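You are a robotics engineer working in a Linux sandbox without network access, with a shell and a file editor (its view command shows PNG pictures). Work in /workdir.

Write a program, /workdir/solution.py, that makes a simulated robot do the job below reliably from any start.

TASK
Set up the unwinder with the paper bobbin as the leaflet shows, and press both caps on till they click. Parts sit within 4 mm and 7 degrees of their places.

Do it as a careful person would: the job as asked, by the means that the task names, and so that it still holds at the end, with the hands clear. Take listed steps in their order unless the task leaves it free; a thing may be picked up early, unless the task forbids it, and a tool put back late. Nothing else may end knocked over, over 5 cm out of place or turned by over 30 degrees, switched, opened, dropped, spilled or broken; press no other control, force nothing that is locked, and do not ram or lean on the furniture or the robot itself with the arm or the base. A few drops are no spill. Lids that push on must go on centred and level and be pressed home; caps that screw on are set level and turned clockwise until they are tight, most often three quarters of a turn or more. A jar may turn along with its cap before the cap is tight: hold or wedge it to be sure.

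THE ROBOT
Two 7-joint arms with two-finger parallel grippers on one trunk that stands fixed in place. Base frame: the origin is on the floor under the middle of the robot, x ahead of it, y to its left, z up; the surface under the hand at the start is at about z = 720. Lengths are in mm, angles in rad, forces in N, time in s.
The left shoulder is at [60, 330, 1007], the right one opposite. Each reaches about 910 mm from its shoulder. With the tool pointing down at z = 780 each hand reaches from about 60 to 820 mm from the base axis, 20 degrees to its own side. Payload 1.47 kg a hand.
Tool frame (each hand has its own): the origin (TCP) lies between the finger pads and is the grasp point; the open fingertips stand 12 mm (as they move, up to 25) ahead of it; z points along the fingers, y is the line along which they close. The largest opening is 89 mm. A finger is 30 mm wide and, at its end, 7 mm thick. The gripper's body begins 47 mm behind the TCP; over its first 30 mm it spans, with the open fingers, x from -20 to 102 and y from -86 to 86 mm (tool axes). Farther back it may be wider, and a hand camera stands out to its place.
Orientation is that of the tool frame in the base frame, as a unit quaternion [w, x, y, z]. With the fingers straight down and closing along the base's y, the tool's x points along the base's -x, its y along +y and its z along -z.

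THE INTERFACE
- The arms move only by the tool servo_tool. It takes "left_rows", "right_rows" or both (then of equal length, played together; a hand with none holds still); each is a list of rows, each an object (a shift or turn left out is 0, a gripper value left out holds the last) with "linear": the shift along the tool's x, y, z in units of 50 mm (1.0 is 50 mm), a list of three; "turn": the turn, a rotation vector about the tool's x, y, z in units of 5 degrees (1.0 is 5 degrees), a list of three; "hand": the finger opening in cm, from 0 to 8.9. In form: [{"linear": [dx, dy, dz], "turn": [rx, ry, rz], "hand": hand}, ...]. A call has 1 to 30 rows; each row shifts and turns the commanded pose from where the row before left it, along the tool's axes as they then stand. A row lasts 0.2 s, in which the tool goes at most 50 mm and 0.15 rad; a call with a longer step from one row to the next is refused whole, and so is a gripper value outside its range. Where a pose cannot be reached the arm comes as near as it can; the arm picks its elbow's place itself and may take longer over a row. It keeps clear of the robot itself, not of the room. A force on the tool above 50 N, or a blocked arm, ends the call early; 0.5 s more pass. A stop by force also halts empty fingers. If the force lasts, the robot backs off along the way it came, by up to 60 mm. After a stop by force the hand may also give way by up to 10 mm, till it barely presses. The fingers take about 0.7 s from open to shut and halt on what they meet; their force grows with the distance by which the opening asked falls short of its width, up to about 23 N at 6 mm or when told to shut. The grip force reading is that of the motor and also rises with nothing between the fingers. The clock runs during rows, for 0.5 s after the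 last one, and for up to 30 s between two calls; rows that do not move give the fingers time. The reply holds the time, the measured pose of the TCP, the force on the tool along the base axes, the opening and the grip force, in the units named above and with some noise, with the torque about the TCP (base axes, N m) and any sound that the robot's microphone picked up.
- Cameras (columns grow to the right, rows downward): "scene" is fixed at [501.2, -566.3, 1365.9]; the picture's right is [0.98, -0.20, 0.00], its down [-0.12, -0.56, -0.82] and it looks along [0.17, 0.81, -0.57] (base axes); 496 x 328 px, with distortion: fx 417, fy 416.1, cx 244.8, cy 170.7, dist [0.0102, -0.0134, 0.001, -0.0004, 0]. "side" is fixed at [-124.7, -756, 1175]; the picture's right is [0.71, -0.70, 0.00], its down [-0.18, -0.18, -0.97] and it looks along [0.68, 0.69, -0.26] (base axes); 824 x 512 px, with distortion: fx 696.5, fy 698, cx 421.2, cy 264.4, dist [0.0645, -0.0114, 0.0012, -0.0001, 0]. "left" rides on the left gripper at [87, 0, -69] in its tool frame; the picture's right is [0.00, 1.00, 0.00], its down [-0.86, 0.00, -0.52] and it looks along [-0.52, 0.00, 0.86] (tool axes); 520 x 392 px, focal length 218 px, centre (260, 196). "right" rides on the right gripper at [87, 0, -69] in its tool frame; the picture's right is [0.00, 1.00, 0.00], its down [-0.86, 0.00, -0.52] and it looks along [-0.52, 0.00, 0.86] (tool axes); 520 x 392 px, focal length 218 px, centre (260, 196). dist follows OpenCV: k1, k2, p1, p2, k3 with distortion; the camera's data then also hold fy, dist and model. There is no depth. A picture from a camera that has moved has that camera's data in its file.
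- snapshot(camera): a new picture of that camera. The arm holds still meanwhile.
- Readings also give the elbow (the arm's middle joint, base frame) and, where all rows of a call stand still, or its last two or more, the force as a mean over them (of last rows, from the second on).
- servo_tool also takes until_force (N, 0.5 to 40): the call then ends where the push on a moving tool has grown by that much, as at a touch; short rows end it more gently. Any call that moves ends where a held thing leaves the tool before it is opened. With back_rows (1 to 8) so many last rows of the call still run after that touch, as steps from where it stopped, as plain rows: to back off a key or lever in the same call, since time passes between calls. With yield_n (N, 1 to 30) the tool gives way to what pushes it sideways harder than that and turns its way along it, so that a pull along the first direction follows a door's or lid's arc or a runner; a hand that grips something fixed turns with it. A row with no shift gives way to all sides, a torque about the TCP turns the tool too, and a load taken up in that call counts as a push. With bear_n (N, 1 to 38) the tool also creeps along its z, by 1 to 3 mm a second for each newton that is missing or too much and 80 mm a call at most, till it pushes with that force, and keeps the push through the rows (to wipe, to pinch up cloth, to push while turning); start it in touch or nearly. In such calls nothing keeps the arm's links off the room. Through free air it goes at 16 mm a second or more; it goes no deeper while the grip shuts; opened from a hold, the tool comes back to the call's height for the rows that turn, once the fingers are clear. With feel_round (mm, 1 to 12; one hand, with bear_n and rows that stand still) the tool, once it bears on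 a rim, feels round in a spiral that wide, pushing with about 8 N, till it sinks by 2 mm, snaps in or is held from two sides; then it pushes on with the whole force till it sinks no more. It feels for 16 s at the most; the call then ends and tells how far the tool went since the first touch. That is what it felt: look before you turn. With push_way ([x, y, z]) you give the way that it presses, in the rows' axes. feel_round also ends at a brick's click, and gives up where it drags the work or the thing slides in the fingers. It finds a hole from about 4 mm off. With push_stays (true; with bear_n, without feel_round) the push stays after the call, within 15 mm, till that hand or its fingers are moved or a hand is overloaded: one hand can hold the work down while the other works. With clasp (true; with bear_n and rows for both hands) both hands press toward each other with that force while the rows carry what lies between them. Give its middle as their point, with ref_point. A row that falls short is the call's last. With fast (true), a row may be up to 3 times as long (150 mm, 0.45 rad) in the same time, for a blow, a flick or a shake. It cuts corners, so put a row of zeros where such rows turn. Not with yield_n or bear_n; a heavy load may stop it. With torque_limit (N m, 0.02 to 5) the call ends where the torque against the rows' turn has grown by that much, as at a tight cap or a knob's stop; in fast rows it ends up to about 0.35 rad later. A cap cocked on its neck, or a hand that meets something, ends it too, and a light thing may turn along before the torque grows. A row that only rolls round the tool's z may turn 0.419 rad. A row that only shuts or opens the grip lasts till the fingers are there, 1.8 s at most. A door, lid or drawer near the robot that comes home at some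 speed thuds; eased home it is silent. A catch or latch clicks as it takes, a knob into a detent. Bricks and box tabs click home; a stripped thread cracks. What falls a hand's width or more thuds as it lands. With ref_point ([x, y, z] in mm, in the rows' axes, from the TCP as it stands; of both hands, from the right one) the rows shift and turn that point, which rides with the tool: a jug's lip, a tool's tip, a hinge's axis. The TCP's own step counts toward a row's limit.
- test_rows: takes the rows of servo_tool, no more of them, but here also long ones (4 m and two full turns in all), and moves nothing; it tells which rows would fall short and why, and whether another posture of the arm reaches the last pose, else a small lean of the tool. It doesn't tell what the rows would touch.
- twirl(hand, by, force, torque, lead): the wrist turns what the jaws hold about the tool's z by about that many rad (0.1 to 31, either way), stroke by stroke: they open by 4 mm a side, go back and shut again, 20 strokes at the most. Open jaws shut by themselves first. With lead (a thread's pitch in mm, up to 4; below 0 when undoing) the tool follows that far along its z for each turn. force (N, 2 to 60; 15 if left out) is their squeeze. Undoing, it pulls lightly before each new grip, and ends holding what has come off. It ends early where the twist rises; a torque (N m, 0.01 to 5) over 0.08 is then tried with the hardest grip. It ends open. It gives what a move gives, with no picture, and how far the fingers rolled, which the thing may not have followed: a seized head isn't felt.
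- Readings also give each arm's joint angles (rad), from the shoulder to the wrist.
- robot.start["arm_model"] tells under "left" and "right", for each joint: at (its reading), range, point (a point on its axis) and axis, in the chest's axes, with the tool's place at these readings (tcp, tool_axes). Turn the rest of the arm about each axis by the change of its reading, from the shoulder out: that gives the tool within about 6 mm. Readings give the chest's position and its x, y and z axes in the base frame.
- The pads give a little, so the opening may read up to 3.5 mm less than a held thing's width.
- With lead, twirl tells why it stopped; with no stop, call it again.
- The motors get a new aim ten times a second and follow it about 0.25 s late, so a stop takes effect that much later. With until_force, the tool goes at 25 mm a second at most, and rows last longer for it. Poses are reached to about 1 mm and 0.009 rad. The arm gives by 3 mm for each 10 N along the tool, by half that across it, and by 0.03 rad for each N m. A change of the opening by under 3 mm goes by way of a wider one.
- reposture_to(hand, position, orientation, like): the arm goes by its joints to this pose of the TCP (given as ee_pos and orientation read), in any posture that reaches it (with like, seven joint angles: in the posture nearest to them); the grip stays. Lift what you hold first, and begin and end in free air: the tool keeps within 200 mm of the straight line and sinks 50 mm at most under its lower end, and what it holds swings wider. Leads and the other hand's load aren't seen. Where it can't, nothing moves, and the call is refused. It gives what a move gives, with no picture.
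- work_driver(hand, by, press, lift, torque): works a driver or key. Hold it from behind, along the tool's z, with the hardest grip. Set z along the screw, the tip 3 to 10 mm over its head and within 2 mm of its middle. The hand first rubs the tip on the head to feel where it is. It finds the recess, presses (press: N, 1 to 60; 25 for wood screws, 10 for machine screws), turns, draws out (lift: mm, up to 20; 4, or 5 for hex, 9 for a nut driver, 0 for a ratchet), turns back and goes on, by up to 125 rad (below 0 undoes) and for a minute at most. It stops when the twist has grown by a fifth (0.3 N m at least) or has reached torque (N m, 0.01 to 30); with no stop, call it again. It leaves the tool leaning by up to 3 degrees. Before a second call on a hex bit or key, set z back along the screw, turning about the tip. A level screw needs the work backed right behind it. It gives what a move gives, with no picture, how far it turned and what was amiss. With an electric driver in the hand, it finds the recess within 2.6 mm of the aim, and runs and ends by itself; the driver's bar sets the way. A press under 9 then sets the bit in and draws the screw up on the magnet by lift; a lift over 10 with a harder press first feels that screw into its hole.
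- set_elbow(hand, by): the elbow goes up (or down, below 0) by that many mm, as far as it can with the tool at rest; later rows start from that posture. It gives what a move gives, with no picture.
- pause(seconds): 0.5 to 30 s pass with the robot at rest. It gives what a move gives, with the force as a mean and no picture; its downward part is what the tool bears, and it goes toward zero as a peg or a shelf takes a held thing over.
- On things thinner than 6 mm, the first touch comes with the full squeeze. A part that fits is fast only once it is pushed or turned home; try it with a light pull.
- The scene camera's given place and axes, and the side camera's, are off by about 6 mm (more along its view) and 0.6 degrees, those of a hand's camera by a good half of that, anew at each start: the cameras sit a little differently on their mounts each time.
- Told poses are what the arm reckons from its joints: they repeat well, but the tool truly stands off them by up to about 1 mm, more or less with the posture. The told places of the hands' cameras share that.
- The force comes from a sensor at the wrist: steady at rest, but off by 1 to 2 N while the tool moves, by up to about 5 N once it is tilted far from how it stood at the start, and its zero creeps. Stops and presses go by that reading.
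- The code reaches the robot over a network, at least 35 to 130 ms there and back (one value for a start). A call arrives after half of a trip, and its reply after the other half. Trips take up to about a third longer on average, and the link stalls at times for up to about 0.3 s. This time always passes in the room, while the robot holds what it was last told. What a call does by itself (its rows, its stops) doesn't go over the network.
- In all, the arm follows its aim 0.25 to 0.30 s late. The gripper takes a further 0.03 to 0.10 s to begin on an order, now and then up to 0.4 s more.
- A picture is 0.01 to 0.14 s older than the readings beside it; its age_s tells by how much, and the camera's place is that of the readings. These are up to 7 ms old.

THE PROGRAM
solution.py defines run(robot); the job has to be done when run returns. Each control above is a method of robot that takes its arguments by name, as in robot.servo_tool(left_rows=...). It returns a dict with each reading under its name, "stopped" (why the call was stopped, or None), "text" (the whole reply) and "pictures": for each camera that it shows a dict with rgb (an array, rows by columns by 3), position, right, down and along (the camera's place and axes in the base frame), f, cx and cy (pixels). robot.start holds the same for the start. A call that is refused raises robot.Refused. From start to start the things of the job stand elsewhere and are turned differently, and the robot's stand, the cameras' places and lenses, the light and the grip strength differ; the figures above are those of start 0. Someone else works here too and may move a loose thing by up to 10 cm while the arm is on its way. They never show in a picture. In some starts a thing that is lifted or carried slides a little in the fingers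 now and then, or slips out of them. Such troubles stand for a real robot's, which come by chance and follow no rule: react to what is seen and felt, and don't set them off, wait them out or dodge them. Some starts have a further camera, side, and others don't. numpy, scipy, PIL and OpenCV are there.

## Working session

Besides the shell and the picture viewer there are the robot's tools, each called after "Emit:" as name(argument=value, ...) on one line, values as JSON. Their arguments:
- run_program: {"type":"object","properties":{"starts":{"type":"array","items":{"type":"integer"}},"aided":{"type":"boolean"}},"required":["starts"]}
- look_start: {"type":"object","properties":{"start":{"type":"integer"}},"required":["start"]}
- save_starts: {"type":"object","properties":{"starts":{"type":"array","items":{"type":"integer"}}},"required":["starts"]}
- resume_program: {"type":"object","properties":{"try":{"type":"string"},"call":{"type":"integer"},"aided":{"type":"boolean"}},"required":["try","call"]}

Start 0 reads:
time_s: 0.0
left_ee_pos: [418.8, 367.1, 1050.7]
left_orientation: [0.0, 0.0, 1.0, 0.0]
left_ft_force: [0.0, 0.0, 0.0]
left_torque: [0.0, 0.0, 0.0]
left_gripper_width: 88.8
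left_grasp_force: 0.2
left_joint angles: [-0.934, -0.532, 0.649, 2.182, 0.316, 1.407, 2.733]
left_elbow: [18.0, 220.1, 1281.1]
right_ee_pos: [528.2, -26.1, 1031.4]
right_orientation: [0.001, 0.0, 1.0, 0.0]
right_ft_force: [0.0, 0.0, 0.0]
right_torque: [0.0, 0.0, 0.0]
right_gripper_width: 88.8
right_grasp_force: 0.1
right_joint angles: [0.173, 0.307, 0.489, 1.503, -0.145, 1.365, -2.471]
right_elbow: [187.0, -283.0, 1272.0]
chest position: [0.2, -0.0, 1007.0]
chest axes: [[1.0, 0.0, 0.0], [0.0, 1.0, 0.0], [0.0, 0.0, 1.0]]
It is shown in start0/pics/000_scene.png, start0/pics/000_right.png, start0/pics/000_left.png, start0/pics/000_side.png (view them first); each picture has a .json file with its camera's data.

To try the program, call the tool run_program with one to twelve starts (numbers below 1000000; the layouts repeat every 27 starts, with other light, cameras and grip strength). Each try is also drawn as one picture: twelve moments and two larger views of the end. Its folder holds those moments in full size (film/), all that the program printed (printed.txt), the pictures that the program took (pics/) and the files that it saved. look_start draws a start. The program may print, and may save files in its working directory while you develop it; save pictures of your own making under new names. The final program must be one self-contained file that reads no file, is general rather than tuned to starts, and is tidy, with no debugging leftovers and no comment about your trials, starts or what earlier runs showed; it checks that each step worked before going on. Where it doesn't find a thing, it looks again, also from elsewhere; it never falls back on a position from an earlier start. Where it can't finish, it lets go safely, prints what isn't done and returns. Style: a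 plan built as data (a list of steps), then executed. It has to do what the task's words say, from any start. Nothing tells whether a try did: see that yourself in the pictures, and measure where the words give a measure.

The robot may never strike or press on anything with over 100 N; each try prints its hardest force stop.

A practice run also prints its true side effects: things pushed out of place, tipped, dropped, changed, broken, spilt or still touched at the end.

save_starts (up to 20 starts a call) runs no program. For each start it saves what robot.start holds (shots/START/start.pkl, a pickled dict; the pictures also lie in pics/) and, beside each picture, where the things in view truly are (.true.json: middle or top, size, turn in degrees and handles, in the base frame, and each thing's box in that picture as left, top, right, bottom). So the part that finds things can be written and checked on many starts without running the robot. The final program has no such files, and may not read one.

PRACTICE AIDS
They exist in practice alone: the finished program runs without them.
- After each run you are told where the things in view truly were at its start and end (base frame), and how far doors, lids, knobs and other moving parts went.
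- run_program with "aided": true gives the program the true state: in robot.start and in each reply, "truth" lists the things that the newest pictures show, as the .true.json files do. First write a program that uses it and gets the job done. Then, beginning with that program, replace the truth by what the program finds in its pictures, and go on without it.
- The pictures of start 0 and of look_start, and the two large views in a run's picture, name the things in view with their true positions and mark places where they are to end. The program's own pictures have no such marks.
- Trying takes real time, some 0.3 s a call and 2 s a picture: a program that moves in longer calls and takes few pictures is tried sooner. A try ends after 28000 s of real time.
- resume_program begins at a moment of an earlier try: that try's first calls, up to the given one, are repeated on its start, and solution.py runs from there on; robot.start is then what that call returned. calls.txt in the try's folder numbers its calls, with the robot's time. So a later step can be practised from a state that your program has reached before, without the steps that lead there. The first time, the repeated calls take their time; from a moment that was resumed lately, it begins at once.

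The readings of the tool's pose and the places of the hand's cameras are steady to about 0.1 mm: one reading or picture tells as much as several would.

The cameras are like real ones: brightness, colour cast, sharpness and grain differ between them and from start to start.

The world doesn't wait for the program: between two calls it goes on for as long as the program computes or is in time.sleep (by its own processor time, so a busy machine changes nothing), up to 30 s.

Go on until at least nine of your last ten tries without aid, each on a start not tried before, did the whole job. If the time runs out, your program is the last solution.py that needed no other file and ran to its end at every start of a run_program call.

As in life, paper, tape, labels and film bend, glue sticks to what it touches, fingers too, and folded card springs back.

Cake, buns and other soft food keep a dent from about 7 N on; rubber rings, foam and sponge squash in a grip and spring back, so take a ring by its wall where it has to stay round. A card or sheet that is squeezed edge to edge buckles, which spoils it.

```bash
cd /workdir; ls -laR . | head -50; cat start0/pics/*.json; nproc; free -g
```

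```text
.:
total 16
drwxr-xr-x  4 agent agent 4096 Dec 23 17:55 .
drwxr-xr-x 22 root  root  4096 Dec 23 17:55 ..
drwxr-xr-x  2 agent agent 4096 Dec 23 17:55 pics
drwxr-xr-x  3 agent agent 4096 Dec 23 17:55 start0

./pics:
total 8
drwxr-xr-x 2 agent agent 4096 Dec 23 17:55 .
drwxr-xr-x 4 agent agent 4096 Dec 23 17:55 ..

./start0:
total 12
drwxr-xr-x 3 agent agent 4096 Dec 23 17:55 .
drwxr-xr-x 4 agent agent 4096 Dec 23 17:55 ..
drwxr-xr-x 2 agent agent 4096 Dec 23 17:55 pics

./start0/pics:
total 1436
drwxr-xr-x 2 agent agent   4096 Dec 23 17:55 .
drwxr-xr-x 3 agent agent   4096 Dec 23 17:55 ..
-rw-r--r-- 1 agent agent    195 Jan  1  1970 000_left.json
-rw-r--r-- 1 agent agent 315659 Jan  1  1970 000_left.png
-rw-r--r-- 1 agent agent    191 Jan  1  1970 000_right.json
-rw-r--r-- 1 agent agent 342918 Jan  1  1970 000_right.png
-rw-r--r-- 1 agent agent    275 Jan  1  1970 000_scene.json
-rw-r--r-- 1 agent agent 233668 Jan  1  1970 000_scene.png
-rw-r--r-- 1 agent agent    276 Jan  1  1970 000_side.json
-rw-r--r-- 1 agent agent 544140 Jan  1  1970 000_side.png
{"position": [332.7, 366.7, 1120.4], "right": [0.0008, 1.0, -0.0003], "down": [0.8556, -0.0005, 0.5178], "along": [0.5178, -0.0007, -0.8556], "f": 218.1, "cx": 260.0, "cy": 196.0, "age_s": 0.039}{"position": [440.7, -26.8, 1100.8], "right": [-0.0, 1.0, 0.0002], "down": [0.8549, -0.0001, 0.5188], "along": [0.5188, 0.0003, -0.8549], "f": 218.1, "cx": 260.0, "cy": 196.0, "age_s": 0.056}{"position": [501.2, -566.3, 1365.9], "right": [0.9788, -0.2049, 0.0], "down": [-0.1164, -0.5563, -0.8228], "along": [0.1686, 0.8053, -0.5683], "f": 417.0, "cx": 244.8, "cy": 170.7, "fy": 416.1, "dist": [0.0102, -0.0134, 0.001, -0.0004, 0], "model": "radial", "age_s": 0.032}{"position": [-124.7, -756.0, 1175.0], "right": [0.7104, -0.7038,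 0.0], "down": [-0.1828, -0.1845, -0.9657], "along": [0.6796, 0.686, -0.2597], "f": 696.5, "cx": 421.2, "cy": 264.4, "fy": 698.0, "dist": [0.0645, -0.0114, 0.0012, -0.0001, 0], "model": "radial", "age_s": 0.027}2
               total        used        free      shared  buff/cache   available
Mem:               3           0           3           0           0           3
Swap:              0           0           0
```

View /workdir/start0/pics/000_scene.png

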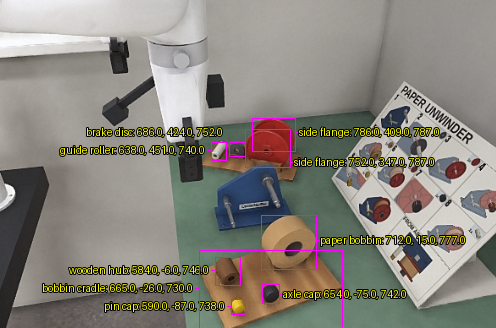

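View /workdir/start0/pics/000_right.png

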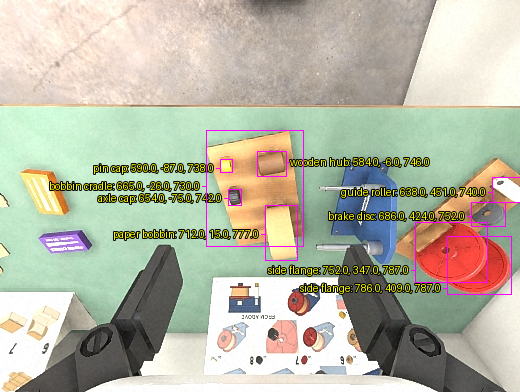

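View /workdir/start0/pics/000_left.png

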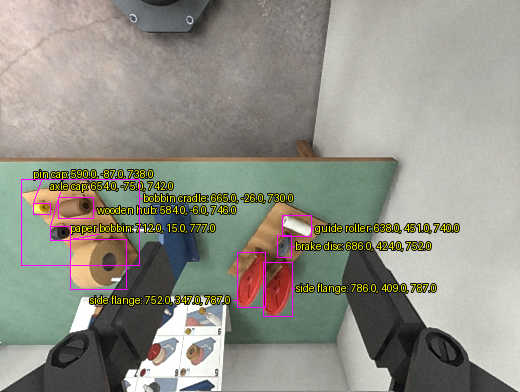

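View /workdir/start0/pics/000_side.png

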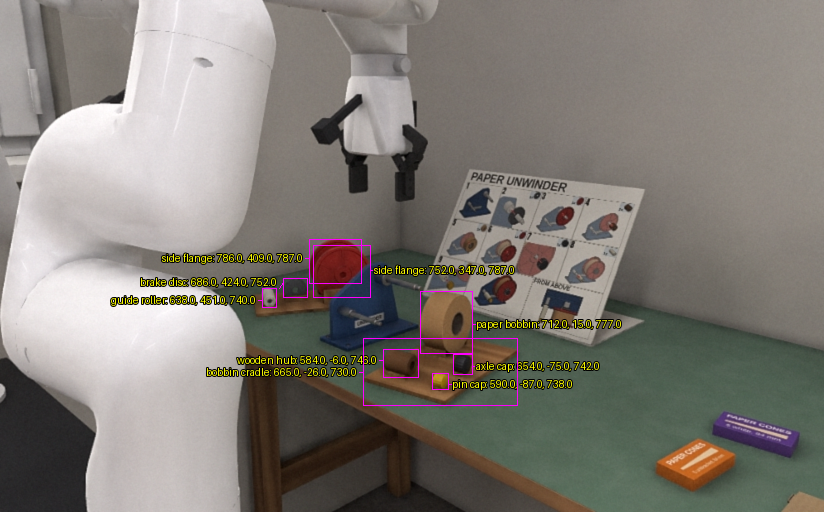

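Emit:
save_starts(starts=[0,1,2,3,4,5,6,7,8,9,10,11,12,13,14,15,16,17,18,19])

```text
shots/0: start.pkl, pics/000_scene.true.json, pics/000_right.true.json, pics/000_left.true.json, pics/000_side.true.json
shots/1: start.pkl, pics/000_scene.true.json, pics/000_right.true.json, pics/000_left.true.json, pics/000_side.true.json
shots/2: start.pkl, pics/000_scene.true.json, pics/000_right.true.json, pics/000_left.true.json, pics/000_side.true.json
shots/3: start.pkl, pics/000_scene.true.json, pics/000_right.true.json, pics/000_left.true.json, pics/000_side.true.json
shots/4: start.pkl, pics/000_scene.true.json, pics/000_right.true.json, pics/000_left.true.json, pics/000_side.true.json
shots/5: start.pkl, pics/000_scene.true.json, pics/000_right.true.json, pics/000_left.true.json, pics/000_side.true.json
shots/6: start.pkl, pics/000_scene.true.json, pics/000_right.true.json, pics/000_left.true.json, pics/000_side.true.json
shots/7: start.pkl, pics/000_scene.true.json, pics/000_right.true.json, pics/000_left.true.json, pics/000_side.true.json
shots/8: start.pkl, pics/000_scene.true.json, pics/000_right.true.json, pics/000_left.true.json, pics/000_side.true.json
shots/9: start.pkl, pics/000_scene.true.json, pics/000_right.true.json, pics/000_left.true.json, pics/000_side.true.json
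shots/10: start.pkl, pics/000_scene.true.json, pics/000_right.true.json, pics/000_left.true.json, pics/000_side.true.json
shots/11: start.pkl, pics/000_scene.true.json, pics/000_right.true.json, pics/000_left.true.json, pics/000_side.true.json
shots/12: start.pkl, pics/000_scene.true.json, pics/000_right.true.json, pics/000_left.true.json, pics/000_side.true.json
shots/13: start.pkl, pics/000_scene.true.json, pics/000_right.true.json, pics/000_left.true.json, pics/000_side.true.json
shots/14: start.pkl, pics/000_scene.true.json, pics/000_right.true.json, pics/000_left.true.json, pics/000_side.true.json
shots/15: start.pkl, pics/000_scene.true.json, pics/000_right.true.json, pics/000_left.true.json, pics/000_side.true.json
shots/16: start.pkl, pics/000_scene.true.json, pics/000_right.true.json, pics/000_left.true.json, pics/000_side.true.json
shots/17: start.pkl, pics/000_scene.true.json, pics/000_right.true.json, pics/000_left.true.json, pics/000_side.true.json
shots/18: start.pkl, pics/000_scene.true.json, pics/000_right.true.json, pics/000_left.true.json, pics/000_side.true.json
shots/19: start.pkl, pics/000_scene.true.json, pics/000_right.true.json, pics/000_left.true.json, pics/000_side.true.json
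```

```bash
cd /workdir; ls shots shots/0 shots/0/pics; cat shots/0/pics/000_scene.true.json; python3 -c "
import pickle
d=pickle.load(open('shots/0/start.pkl','rb'))
for k,v in d.items():
    if k!='pictures': print(k,':',v)
for k,v in d['pictures'].items(): print(k,{a:(b if a!='rgb' else b.shape) for a,b in v.items()})
"; python3 -V; pip list 2>/dev/null
```

```text
shots:
0
1
10
11
12
13
14
15
16
17
18
19
2
3
4
5
6
7
8
9

shots/0:
pics
start.pkl

shots/0/pics:
000_left.json
000_left.png
000_left.true.json
000_right.json
000_right.png
000_right.true.json
000_scene.json
000_scene.png
000_scene.true.json
000_side.json
000_side.png
000_side.true.json
{"time_s": 0.0, "things": [{"name": "brake disc", "centre": [686.0, 424.0, 752.0], "size": [47.0, 47.0, 9.0], "yaw": 151.0, "tilt": 90, "foot_top_z": [728.0, 775.0], "box": [229, 142, 245, 156]}, {"name": "side flange", "centre": [786.0, 409.0, 787.0], "size": [118.0, 118.0, 9.0], "yaw": 151.0, "tilt": 90, "foot_top_z": [728.0, 846.0], "box": [252, 118, 295, 151]}, {"name": "wooden hub", "centre": [584.0, -6.0, 746.0], "size": [35.0, 35.0, 45.0], "yaw": -107.0, "tilt": 90, "foot_top_z": [728.0, 763.0], "box": [215, 257, 240, 285]}, {"name": "paper bobbin", "centre": [712.0, 15.0, 777.0], "size": [98.0, 98.0, 44.0], "yaw": -107.0, "tilt": 90, "foot_top_z": [728.0, 826.0], "box": [261, 215, 316, 269]}, {"name": "side flange", "centre": [752.0, 347.0, 787.0], "size": [118.0, 118.0, 9.0], "yaw": 151.0, "tilt": 90, "foot_top_z": [728.0, 846.0], "box": [245, 129, 290, 167]}, {"name": "guide roller", "centre": [638.0, 451.0, 740.0], "size": [24.0, 24.0, 62.0], "yaw": 151.0, "tilt": 90, "foot_top_z": [728.0, 752.0], "box": [211, 142, 226, 160]}, {"name": "axle cap", "centre": [654.0, -75.0, 742.0], "size": [29.0, 29.0, 18.0], "yaw":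 93.0, "tilt": 90, "foot_top_z": [728.0, 757.0], "box": [262, 284, 279, 303]}, {"name": "pin cap", "centre": [590.0, -87.0, 738.0], "size": [20.0, 20.0, 16.0], "yaw": -36.0, "tilt": 90, "foot_top_z": [728.0, 748.0], "box": [231, 299, 245, 314]}, {"name": "bobbin cradle", "centre": [665.0, -26.0, 730.0], "size": [150.0, 240.0, 20.0], "yaw": -78.0, "tilt": 0, "foot_top_z": [720.0, 740.0], "box": [199, 250, 342, 332]}]}stopped : None
text : time_s: 0.0
left_ee_pos: [418.8, 367.1, 1050.7]
left_orientation: [0.0, 0.0, 1.0, 0.0]
left_ft_force: [0.0, 0.0, 0.0]
left_torque: [0.0, 0.0, 0.0]
left_gripper_width: 88.8
left_grasp_force: 0.2
left_joint angles: [-0.934, -0.532, 0.649, 2.182, 0.316, 1.407, 2.733]
left_elbow: [18.0, 220.1, 1281.1]
right_ee_pos: [528.2, -26.1, 1031.4]
right_orientation: [0.001, 0.0, 1.0, 0.0]
right_ft_force: [0.0, 0.0, 0.0]
right_torque: [0.0, 0.0, 0.0]
right_gripper_width: 88.8
right_grasp_force: 0.1
right_joint angles: [0.173, 0.307, 0.489, 1.503, -0.145, 1.365, -2.471]
right_elbow: [187.0, -283.0, 1272.0]
chest position: [0.2, -0.0, 1007.0]
chest axes: [[1.0, 0.0, 0.0], [0.0, 1.0, 0.0], [0.0, 0.0, 1.0]]
time_s : 0.0
left_ee_pos : [418.8, 367.1, 1050.7]
left_orientation : [0.0, 0.0, 1.0, 0.0]
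left_ft_force : [0.0, 0.0, 0.0]
left_torque : [0.0, 0.0, 0.0]
left_gripper_width : 88.8
left_grasp_force : 0.2
left_joint angles : [-0.934, -0.532, 0.649, 2.182, 0.316, 1.407, 2.733]
left_elbow : [18.0, 220.1, 1281.1]
right_ee_pos : [528.2, -26.1, 1031.4]
right_orientation : [0.001, 0.0, 1.0, 0.0]
right_ft_force : [0.0, 0.0, 0.0]
right_torque : [0.0, 0.0, 0.0]
right_gripper_width : 88.8
right_grasp_force : 0.1
right_joint angles : [0.173, 0.307, 0.489, 1.503, -0.145, 1.365, -2.471]
right_elbow : [187.0, -283.0, 1272.0]
chest position : [0.2, -0.0, 1007.0]
chest axes : [[1.0, 0.0, 0.0], [0.0, 1.0, 0.0], [0.0, 0.0, 1.0]]
arm_model : {'left': {'at': [-0.93375, -0.53285, 0.64996, 2.18201, 0.31678, 1.40708, 2.73406], 'range': [[-3.05433, 3.05433], [-2.02458, 2.05949], [-3.05433, 3.05433], [-0.05236, 3.15905], [-3.05433, 3.05433], [-1.65806, 3.10669], [-3.05433, 3.05433]], 'point': [[60.0, 330.0, 0.0], [60.0, 330.0, 0.0], [-28.5, 210.3, 252.4], [18.4, 220.4, 273.6], [349.3, 336.9, 290.4], [349.3, 336.9, 290.4], [419.0, 367.0, 193.4]], 'axis': [[0.0, 0.0, -1.0], [-0.8039, 0.5948, 0.0], [0.3022, 0.4084, -0.8613], [-0.3299, 0.8925, 0.3075], [-0.9058, -0.391, 0.163], [-0.3963, 0.9181, 0.0002], [0.0001, -0.0002, 1.0]], 'slides': [False, False, False, False, False, False, False], 'tcp': [419.0, 367.0, 43.6], 'tool_axes': [[-1.0, 0.0001, 0.0001], [0.0001, 1.0, 0.0002], [-0.0001, 0.0002, -1.0]]}, 'right': {'at': [0.17279, 0.30735, 0.48817, 1.5036, -0.14539, 1.36555, -2.47139], 'range': [[-3.05433, 3.05433], [-2.02458, 2.05949], [-3.05433, 3.05433], [-0.05236, 3.15905], [-3.05433, 3.05433], [-1.65806, 3.10669], [-3.05433, 3.05433]], 'point': [[60.0, -330.0, 0.0], [60.0, -330.0, 0.0], [147.3, -314.8, 279.3], [186.6, -282.9, 265.3], [468.5, -73.5, 271.0], [468.5, -73.5, 271.0], [528.1, -26.2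, 174.1]], 'axis': [[0.0, 0.0, 1.0], [-0.172, 0.9851, 0.0], [0.298, 0.052, 0.9532], [-0.5922, 0.7932, 0.1418], [0.767, 0.6088, -0.2025], [-0.6217, 0.7832, 0.0], [0.001, 0.0007, -1.0]], 'slides': [False, False, False, False, False, False, False], 'tcp': [528.2, -26.1, 24.3], 'tool_axes': [[-1.0, -0.0007, -0.001], [-0.0007, 1.0, 0.0007], [0.001, 0.0007, -1.0]]}}
scene {'position': array([ 501.2, -566.3, 1365.9]), 'right': array([ 0.9788, -0.2049,  0.    ]), 'down': array([-0.1164, -0.5563, -0.8228]), 'along': array([ 0.1686,  0.8053, -0.5683]), 'f': 417.0, 'cx': 244.8, 'cy': 170.7, 'fy': 416.1, 'dist': array([ 0.0102, -0.0134,  0.001 , -0.0004,  0.    ]), 'model': 'radial', 'age_s': 0.032, 'rgb': (328, 496, 3)}
right {'position': array([ 440.7,  -26.8, 1100.8]), 'right': array([-0.e+00,  1.e+00,  2.e-04]), 'down': array([ 8.549e-01, -1.000e-04,  5.188e-01]), 'along': array([ 5.188e-01,  3.000e-04, -8.549e-01]), 'f': 218.1, 'cx': 260.0, 'cy': 196.0, 'age_s': 0.056, 'rgb': (392, 520, 3)}
left {'position': array([ 332.7,  366.7, 1120.4]), 'right': array([ 8.e-04,  1.e+00, -3.e-04]), 'down': array([ 8.556e-01, -5.000e-04,  5.178e-01]), 'along': array([ 5.178e-01, -7.000e-04, -8.556e-01]), 'f': 218.1, 'cx': 260.0, 'cy': 196.0, 'age_s': 0.039, 'rgb': (392, 520, 3)}
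side {'position': array([-124.7, -756. , 1175. ]), 'right': array([ 0.7104, -0.7038,  0.    ]), 'down': array([-0.1828, -0.1845, -0.9657]), 'along': array([ 0.6796,  0.686 , -0.2597]), 'f': 696.5, 'cx': 421.2, 'cy': 264.4, 'fy': 698.0, 'dist': array([ 0.0645, -0.0114,  0.0012, -0.0001,  0.    ]), 'model': 'radial', 'age_s': 0.027, 'rgb': (512, 824, 3)}
Python 3.13.15
```

Emit:
save_starts(starts=[20,21,22,23,24,25,26,27,28,29,30,31,32,33,34,35,36,37,38,39])

```text
shots/20: start.pkl, pics/000_scene.true.json, pics/000_right.true.json, pics/000_left.true.json, pics/000_side.true.json
shots/21: start.pkl, pics/000_scene.true.json, pics/000_right.true.json, pics/000_left.true.json, pics/000_side.true.json
shots/22: start.pkl, pics/000_scene.true.json, pics/000_right.true.json, pics/000_left.true.json, pics/000_side.true.json
shots/23: start.pkl, pics/000_scene.true.json, pics/000_right.true.json, pics/000_left.true.json, pics/000_side.true.json
shots/24: start.pkl, pics/000_scene.true.json, pics/000_right.true.json, pics/000_left.true.json, pics/000_side.true.json
shots/25: start.pkl, pics/000_scene.true.json, pics/000_right.true.json, pics/000_left.true.json, pics/000_side.true.json
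shots/26: start.pkl, pics/000_scene.true.json, pics/000_right.true.json, pics/000_left.true.json, pics/000_side.true.json
shots/27: start.pkl, pics/000_scene.true.json, pics/000_right.true.json, pics/000_left.true.json, pics/000_side.true.json
shots/28: start.pkl, pics/000_scene.true.json, pics/000_right.true.json, pics/000_left.true.json, pics/000_side.true.json
shots/29: start.pkl, pics/000_scene.true.json, pics/000_right.true.json, pics/000_left.true.json, pics/000_side.true.json
shots/30: start.pkl, pics/000_scene.true.json, pics/000_right.true.json, pics/000_left.true.json, pics/000_side.true.json
shots/31: start.pkl, pics/000_scene.true.json, pics/000_right.true.json, pics/000_left.true.json, pics/000_side.true.json
shots/32: start.pkl, pics/000_scene.true.json, pics/000_right.true.json, pics/000_left.true.json, pics/000_side.true.json
shots/33: start.pkl, pics/000_scene.true.json, pics/000_right.true.json, pics/000_left.true.json, pics/000_side.true.json
shots/34: start.pkl, pics/000_scene.true.json, pics/000_right.true.json, pics/000_left.true.json, pics/000_side.true.json
shots/35: start.pkl, pics/000_scene.true.json, pics/000_right.true.json, pics/000_left.true.json, pics/000_side.true.json
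shots/36: start.pkl, pics/000_scene.true.json, pics/000_right.true.json, pics/000_left.true.json, pics/000_side.true.json
shots/37: start.pkl, pics/000_scene.true.json, pics/000_right.true.json, pics/000_left.true.json, pics/000_side.true.json
shots/38: start.pkl, pics/000_scene.true.json, pics/000_right.true.json, pics/000_left.true.json, pics/000_side.true.json
shots/39: start.pkl, pics/000_scene.true.json, pics/000_right.true.json, pics/000_left.true.json, pics/000_side.true.json
```

```bash
cd /workdir; python3 -c "
import json,glob,pickle
for s in range(28):
    d=pickle.load(open(f'shots/{s}/start.pkl','rb'))
    th={}
    for f in glob.glob(f'shots/{s}/pics/*.true.json'):
        for t in json.load(open(f))['things']:
            th[(t['name'],tuple(t['centre']))]=t
    print('---',s,d['left_ee_pos'],d['right_ee_pos'],d['chest position'],list(d['pictures']), d['pictures']['scene']['position'], d['pictures']['left']['f'], d['pictures']['left']['rgb'].shape)
    for k in sorted(th):
        t=th[k]; print('   ',t['name'],t['centre'],t['size'],t['yaw'],t['tilt'],t['foot_top_z'])
" > all.txt; head -150 all.txt; python3 -c "import numpy,scipy,cv2,PIL;print(numpy.__version__,scipy.__version__,cv2.__version__,PIL.__version__)"; python3 -c "import matplotlib"
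```

```text
--- 0 [418.8, 367.1, 1050.7] [528.2, -26.1, 1031.4] [0.2, -0.0, 1007.0] ['scene', 'right', 'left', 'side'] [ 501.2 -566.3 1365.9] 218.1 (392, 520, 3)
    axle cap [654.0, -75.0, 742.0] [29.0, 29.0, 18.0] 93.0 90 [728.0, 757.0]
    bobbin cradle [665.0, -26.0, 730.0] [150.0, 240.0, 20.0] -78.0 0 [720.0, 740.0]
    brake disc [686.0, 424.0, 752.0] [47.0, 47.0, 9.0] 151.0 90 [728.0, 775.0]
    guide roller [638.0, 451.0, 740.0] [24.0, 24.0, 62.0] 151.0 90 [728.0, 752.0]
    paper bobbin [712.0, 15.0, 777.0] [98.0, 98.0, 44.0] -107.0 90 [728.0, 826.0]
    pin cap [590.0, -87.0, 738.0] [20.0, 20.0, 16.0] -36.0 90 [728.0, 748.0]
    side flange [752.0, 347.0, 787.0] [118.0, 118.0, 9.0] 151.0 90 [728.0, 846.0]
    side flange [786.0, 409.0, 787.0] [118.0, 118.0, 9.0] 151.0 90 [728.0, 846.0]
    wooden hub [584.0, -6.0, 746.0] [35.0, 35.0, 45.0] -107.0 90 [728.0, 763.0]
--- 1 [414.9, 204.3, 1087.4] [492.9, -84.2, 1055.1] [0.1, 0.2, 1006.9] ['scene', 'right', 'left', 'side'] [ 383.6 -898.6 1521.9] 218.1 (392, 520, 3)
    axle cap [702.0, -212.0, 742.0] [29.0, 29.0, 18.0] 88.0 90 [728.0, 757.0]
    bobbin cradle [716.0, -164.0, 730.0] [150.0, 240.0, 20.0] -83.0 0 [720.0, 740.0]
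    brake disc [709.0, 361.0, 752.0] [47.0, 47.0, 9.0] -172.0 90 [728.0, 775.0]
    guide roller [654.0, 354.0, 740.0] [24.0, 24.0, 62.0] -172.0 90 [728.0, 752.0]
    paper bobbin [767.0, -128.0, 777.0] [98.0, 98.0, 44.0] -111.0 90 [728.0, 826.0]
    pin cap [637.0, -219.0, 738.0] [20.0, 20.0, 16.0] -40.0 90 [728.0, 748.0]
    side flange [798.0, 409.0, 787.0] [118.0, 118.0, 9.0] -172.0 90 [728.0, 846.0]
    side flange [808.0, 340.0, 787.0] [118.0, 118.0, 9.0] -172.0 90 [728.0, 846.0]
    wooden hub [637.0, -138.0, 746.0] [35.0, 35.0, 45.0] -111.0 90 [728.0, 763.0]
--- 2 [367.5, 281.4, 1100.3] [376.7, -107.7, 1102.0] [0.1, -0.1, 1007.1] ['scene', 'right', 'left', 'side'] [ 385.2 -399.9 1532.2] 218.1 (392, 520, 3)
    axle cap [724.0, -139.0, 742.0] [29.0, 29.0, 18.0] 87.0 90 [728.0, 757.0]
    brake disc [693.0, 383.0, 752.0] [47.0, 47.0, 9.0] 152.0 90 [728.0, 775.0]
    guide roller [644.0, 408.0, 740.0] [24.0, 24.0, 62.0] 152.0 90 [728.0, 752.0]
    paper bobbin [791.0, -57.0, 777.0] [98.0, 98.0, 44.0] -113.0 90 [728.0, 826.0]
    pin cap [659.0, -144.0, 738.0] [20.0, 20.0, 16.0] -42.0 90 [728.0, 748.0]
    side flange [760.0, 307.0, 787.0] [118.0, 118.0, 9.0] 152.0 90 [728.0, 846.0]
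    side flange [793.0, 369.0, 787.0] [118.0, 118.0, 9.0] 152.0 90 [728.0, 846.0]
    wooden hub [661.0, -64.0, 746.0] [35.0, 35.0, 45.0] -113.0 90 [728.0, 763.0]
--- 3 [429.4, 173.2, 1066.7] [358.1, -158.7, 1099.5] [0.0, 0.2, 1007.0] ['scene', 'right', 'left', 'side'] [ 460.3 -529.5 1568. ] 218.1 (392, 520, 3)
    axle cap [750.0, -302.0, 742.0] [29.0, 29.0, 18.0] 87.0 90 [728.0, 757.0]
    brake disc [665.0, 323.0, 752.0] [47.0, 47.0, 9.0] 173.0 90 [728.0, 775.0]
    guide roller [610.0, 330.0, 740.0] [24.0, 24.0, 62.0] 173.0 90 [728.0, 752.0]
    paper bobbin [816.0, -219.0, 777.0] [98.0, 98.0, 44.0] -112.0 90 [728.0, 826.0]
    pin cap [685.0, -308.0, 738.0] [20.0, 20.0, 16.0] -41.0 90 [728.0, 748.0]
    side flange [755.0, 278.0, 787.0] [118.0, 118.0, 9.0] 173.0 90 [728.0, 846.0]
    side flange [763.0, 347.0, 787.0] [118.0, 118.0, 9.0] 173.0 90 [728.0, 846.0]
    wooden hub [687.0, -227.0, 746.0] [35.0, 35.0, 45.0] -112.0 90 [728.0, 763.0]
--- 4 [373.5, 274.1, 1096.8] [463.0, -13.5, 1118.5] [0.0, -0.0, 1007.0] ['scene', 'right', 'left', 'side'] [ 329.3  577.7 1592.2] 218.1 (392, 520, 3)
    axle cap [755.0, -30.0, 742.0] [29.0, 29.0, 18.0] 93.0 90 [728.0, 757.0]
    brake disc [632.0, 397.0, 752.0] [47.0, 47.0, 9.0] -180.0 90 [728.0, 775.0]
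    guide roller [577.0, 397.0, 740.0] [24.0, 24.0, 62.0] -180.0 90 [728.0, 752.0]
    paper bobbin [813.0, 60.0, 777.0] [98.0, 98.0, 44.0] -107.0 90 [728.0, 826.0]
    pin cap [692.0, -42.0, 738.0] [20.0, 20.0, 16.0] -35.0 90 [728.0, 748.0]
    side flange [727.0, 363.0, 787.0] [118.0, 118.0, 9.0] -180.0 90 [728.0, 846.0]
    side flange [727.0, 433.0, 787.0] [118.0, 118.0, 9.0] -180.0 90 [728.0, 846.0]
    wooden hub [685.0, 38.0, 746.0] [35.0, 35.0, 45.0] -107.0 90 [728.0, 763.0]
--- 5 [432.6, 163.9, 1038.1] [432.2, -165.5, 1065.4] [0.2, -0.0, 1007.0] ['scene', 'right', 'left', 'side'] [ 386.6 -459.3 1558.4] 218.1 (392, 520, 3)
    axle cap [720.0, -255.0, 742.0] [29.0, 29.0, 18.0] 69.0 90 [728.0, 757.0]
    brake disc [655.0, 281.0, 752.0] [47.0, 47.0, 9.0] 168.0 90 [728.0, 775.0]
    flange rack [699.0, 272.0, 739.0] [130.0, 260.0, 38.0] -102.0 0 [720.0, 758.0]
    guide roller [602.0, 293.0, 740.0] [24.0, 24.0, 62.0] 168.0 90 [728.0, 752.0]
    paper bobbin [810.0, -197.0, 777.0] [98.0, 98.0, 44.0] -131.0 90 [728.0, 826.0]
    pin cap [657.0, -239.0, 738.0] [20.0, 20.0, 16.0] -60.0 90 [728.0, 748.0]
    side flange [741.0, 227.0, 787.0] [118.0, 118.0, 9.0] 168.0 90 [728.0, 846.0]
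    side flange [756.0, 295.0, 787.0] [118.0, 118.0, 9.0] 168.0 90 [728.0, 846.0]
    wooden hub [684.0, -163.0, 746.0] [35.0, 35.0, 45.0] -131.0 90 [728.0, 763.0]
--- 6 [350.6, 173.7, 1114.3] [415.7, -204.5, 1030.8] [0.0, -0.0, 1006.9] ['scene', 'right', 'left', 'side'] [ 488.  -564.9 1525.4] 218.1 (392, 520, 3)
    axle cap [678.0, -286.0, 742.0] [29.0, 29.0, 18.0] 80.0 90 [728.0, 757.0]
    bobbin cradle [698.0, -240.0, 730.0] [150.0, 240.0, 20.0] -91.0 0 [720.0, 740.0]
    brake disc [661.0, 222.0, 752.0] [47.0, 47.0, 9.0] -170.0 90 [728.0, 775.0]
    guide roller [607.0, 213.0, 740.0] [24.0, 24.0, 62.0] -170.0 90 [728.0, 752.0]
    paper bobbin [754.0, -211.0, 777.0] [98.0, 98.0, 44.0] -119.0 90 [728.0, 826.0]
    pin cap [613.0, -284.0, 738.0] [20.0, 20.0, 16.0] -48.0 90 [728.0, 748.0]
    side flange [749.0, 273.0, 787.0] [118.0, 118.0, 9.0] -170.0 90 [728.0, 846.0]
    side flange [761.0, 204.0, 787.0] [118.0, 118.0, 9.0] -170.0 90 [728.0, 846.0]
    wooden hub [624.0, -204.0, 746.0] [35.0, 35.0, 45.0] -119.0 90 [728.0, 763.0]
--- 7 [396.2, 239.2, 1071.3] [448.3, -115.3, 1031.1] [-0.2, -0.1, 1006.9] ['scene', 'right', 'left', 'side'] [ 508.5 -563.4 1446.6] 218.1 (392, 520, 3)
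    axle cap [666.0, -173.0, 742.0] [29.0, 29.0, 18.0] 68.0 90 [728.0, 757.0]
    bobbin cradle [695.0, -132.0, 730.0] [150.0, 240.0, 20.0] -103.0 0 [720.0, 740.0]
    brake disc [654.0, 305.0, 752.0] [47.0, 47.0, 9.0] -176.0 90 [728.0, 775.0]
    guide roller [599.0, 301.0, 740.0] [24.0, 24.0, 62.0] -176.0 90 [728.0, 752.0]
    paper bobbin [756.0, -115.0, 777.0] [98.0, 98.0, 44.0] -131.0 90 [728.0, 826.0]
    pin cap [603.0, -157.0, 738.0] [20.0, 20.0, 16.0] -60.0 90 [728.0, 748.0]
    side flange [746.0, 348.0, 787.0] [118.0, 118.0, 9.0] -176.0 90 [728.0, 846.0]
    side flange [751.0, 278.0, 787.0] [118.0, 118.0, 9.0] -176.0 90 [728.0, 846.0]
    wooden hub [630.0, -81.0, 746.0] [35.0, 35.0, 45.0] -131.0 90 [728.0, 763.0]
--- 8 [395.0, 241.3, 1076.1] [367.4, -135.2, 1105.8] [0.0, -0.1, 1007.1] ['scene', 'right', 'left', 'side'] [ 172.4 -759.7 1692.5] 218.1 (392, 520, 3)
    axle cap [687.0, -199.0, 742.0] [29.0, 29.0, 18.0] 47.0 90 [728.0, 757.0]
    brake disc [645.0, 271.0, 752.0] [47.0, 47.0, 9.0] -174.0 90 [728.0, 775.0]
    guide roller [591.0, 265.0, 740.0] [24.0, 24.0, 62.0] -174.0 90 [728.0, 752.0]
    paper bobbin [792.0, -179.0, 777.0] [98.0, 98.0, 44.0] -153.0 90 [728.0, 826.0]
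    pin cap [634.0, -161.0, 738.0] [20.0, 20.0, 16.0] -82.0 90 [728.0, 748.0]
    side flange [736.0, 315.0, 787.0] [118.0, 118.0, 9.0] -174.0 90 [728.0, 846.0]
    side flange [743.0, 245.0, 787.0] [118.0, 118.0, 9.0] -174.0 90 [728.0, 846.0]
    wooden hub [688.0, -101.0, 746.0] [35.0, 35.0, 45.0] -153.0 90 [728.0, 763.0]
--- 9 [416.7, 200.8, 1027.1] [353.5, -602.4, 1088.8] [0.1, -0.0, 1006.9] ['scene', 'right', 'left', 'side'] [ 869.4 -888.1 1565.4] 218.1 (392, 520, 3)
    axle cap [662.0, -308.0, 742.0] [29.0, 29.0, 18.0] 79.0 90 [728.0, 757.0]
    brake disc [659.0, 229.0, 752.0] [47.0, 47.0, 9.0] -156.0 90 [728.0, 775.0]
2.3.5 1.16.1 4.12.0 12.3.0Traceback (most recent call last):
  File "<string>", line 11, in <module>
    t=th[k]; print('   ',t['name'],t['centre'],t['size'],t['yaw'],t['tilt'],t['foot_top_z'])
                                               ~^^^^^^^^
KeyError: 'size'
Traceback (most recent call last):
  File "<string>", line 1, in <module>
    import matplotlib
ModuleNotFoundError: No module named 'matplotlib'
```

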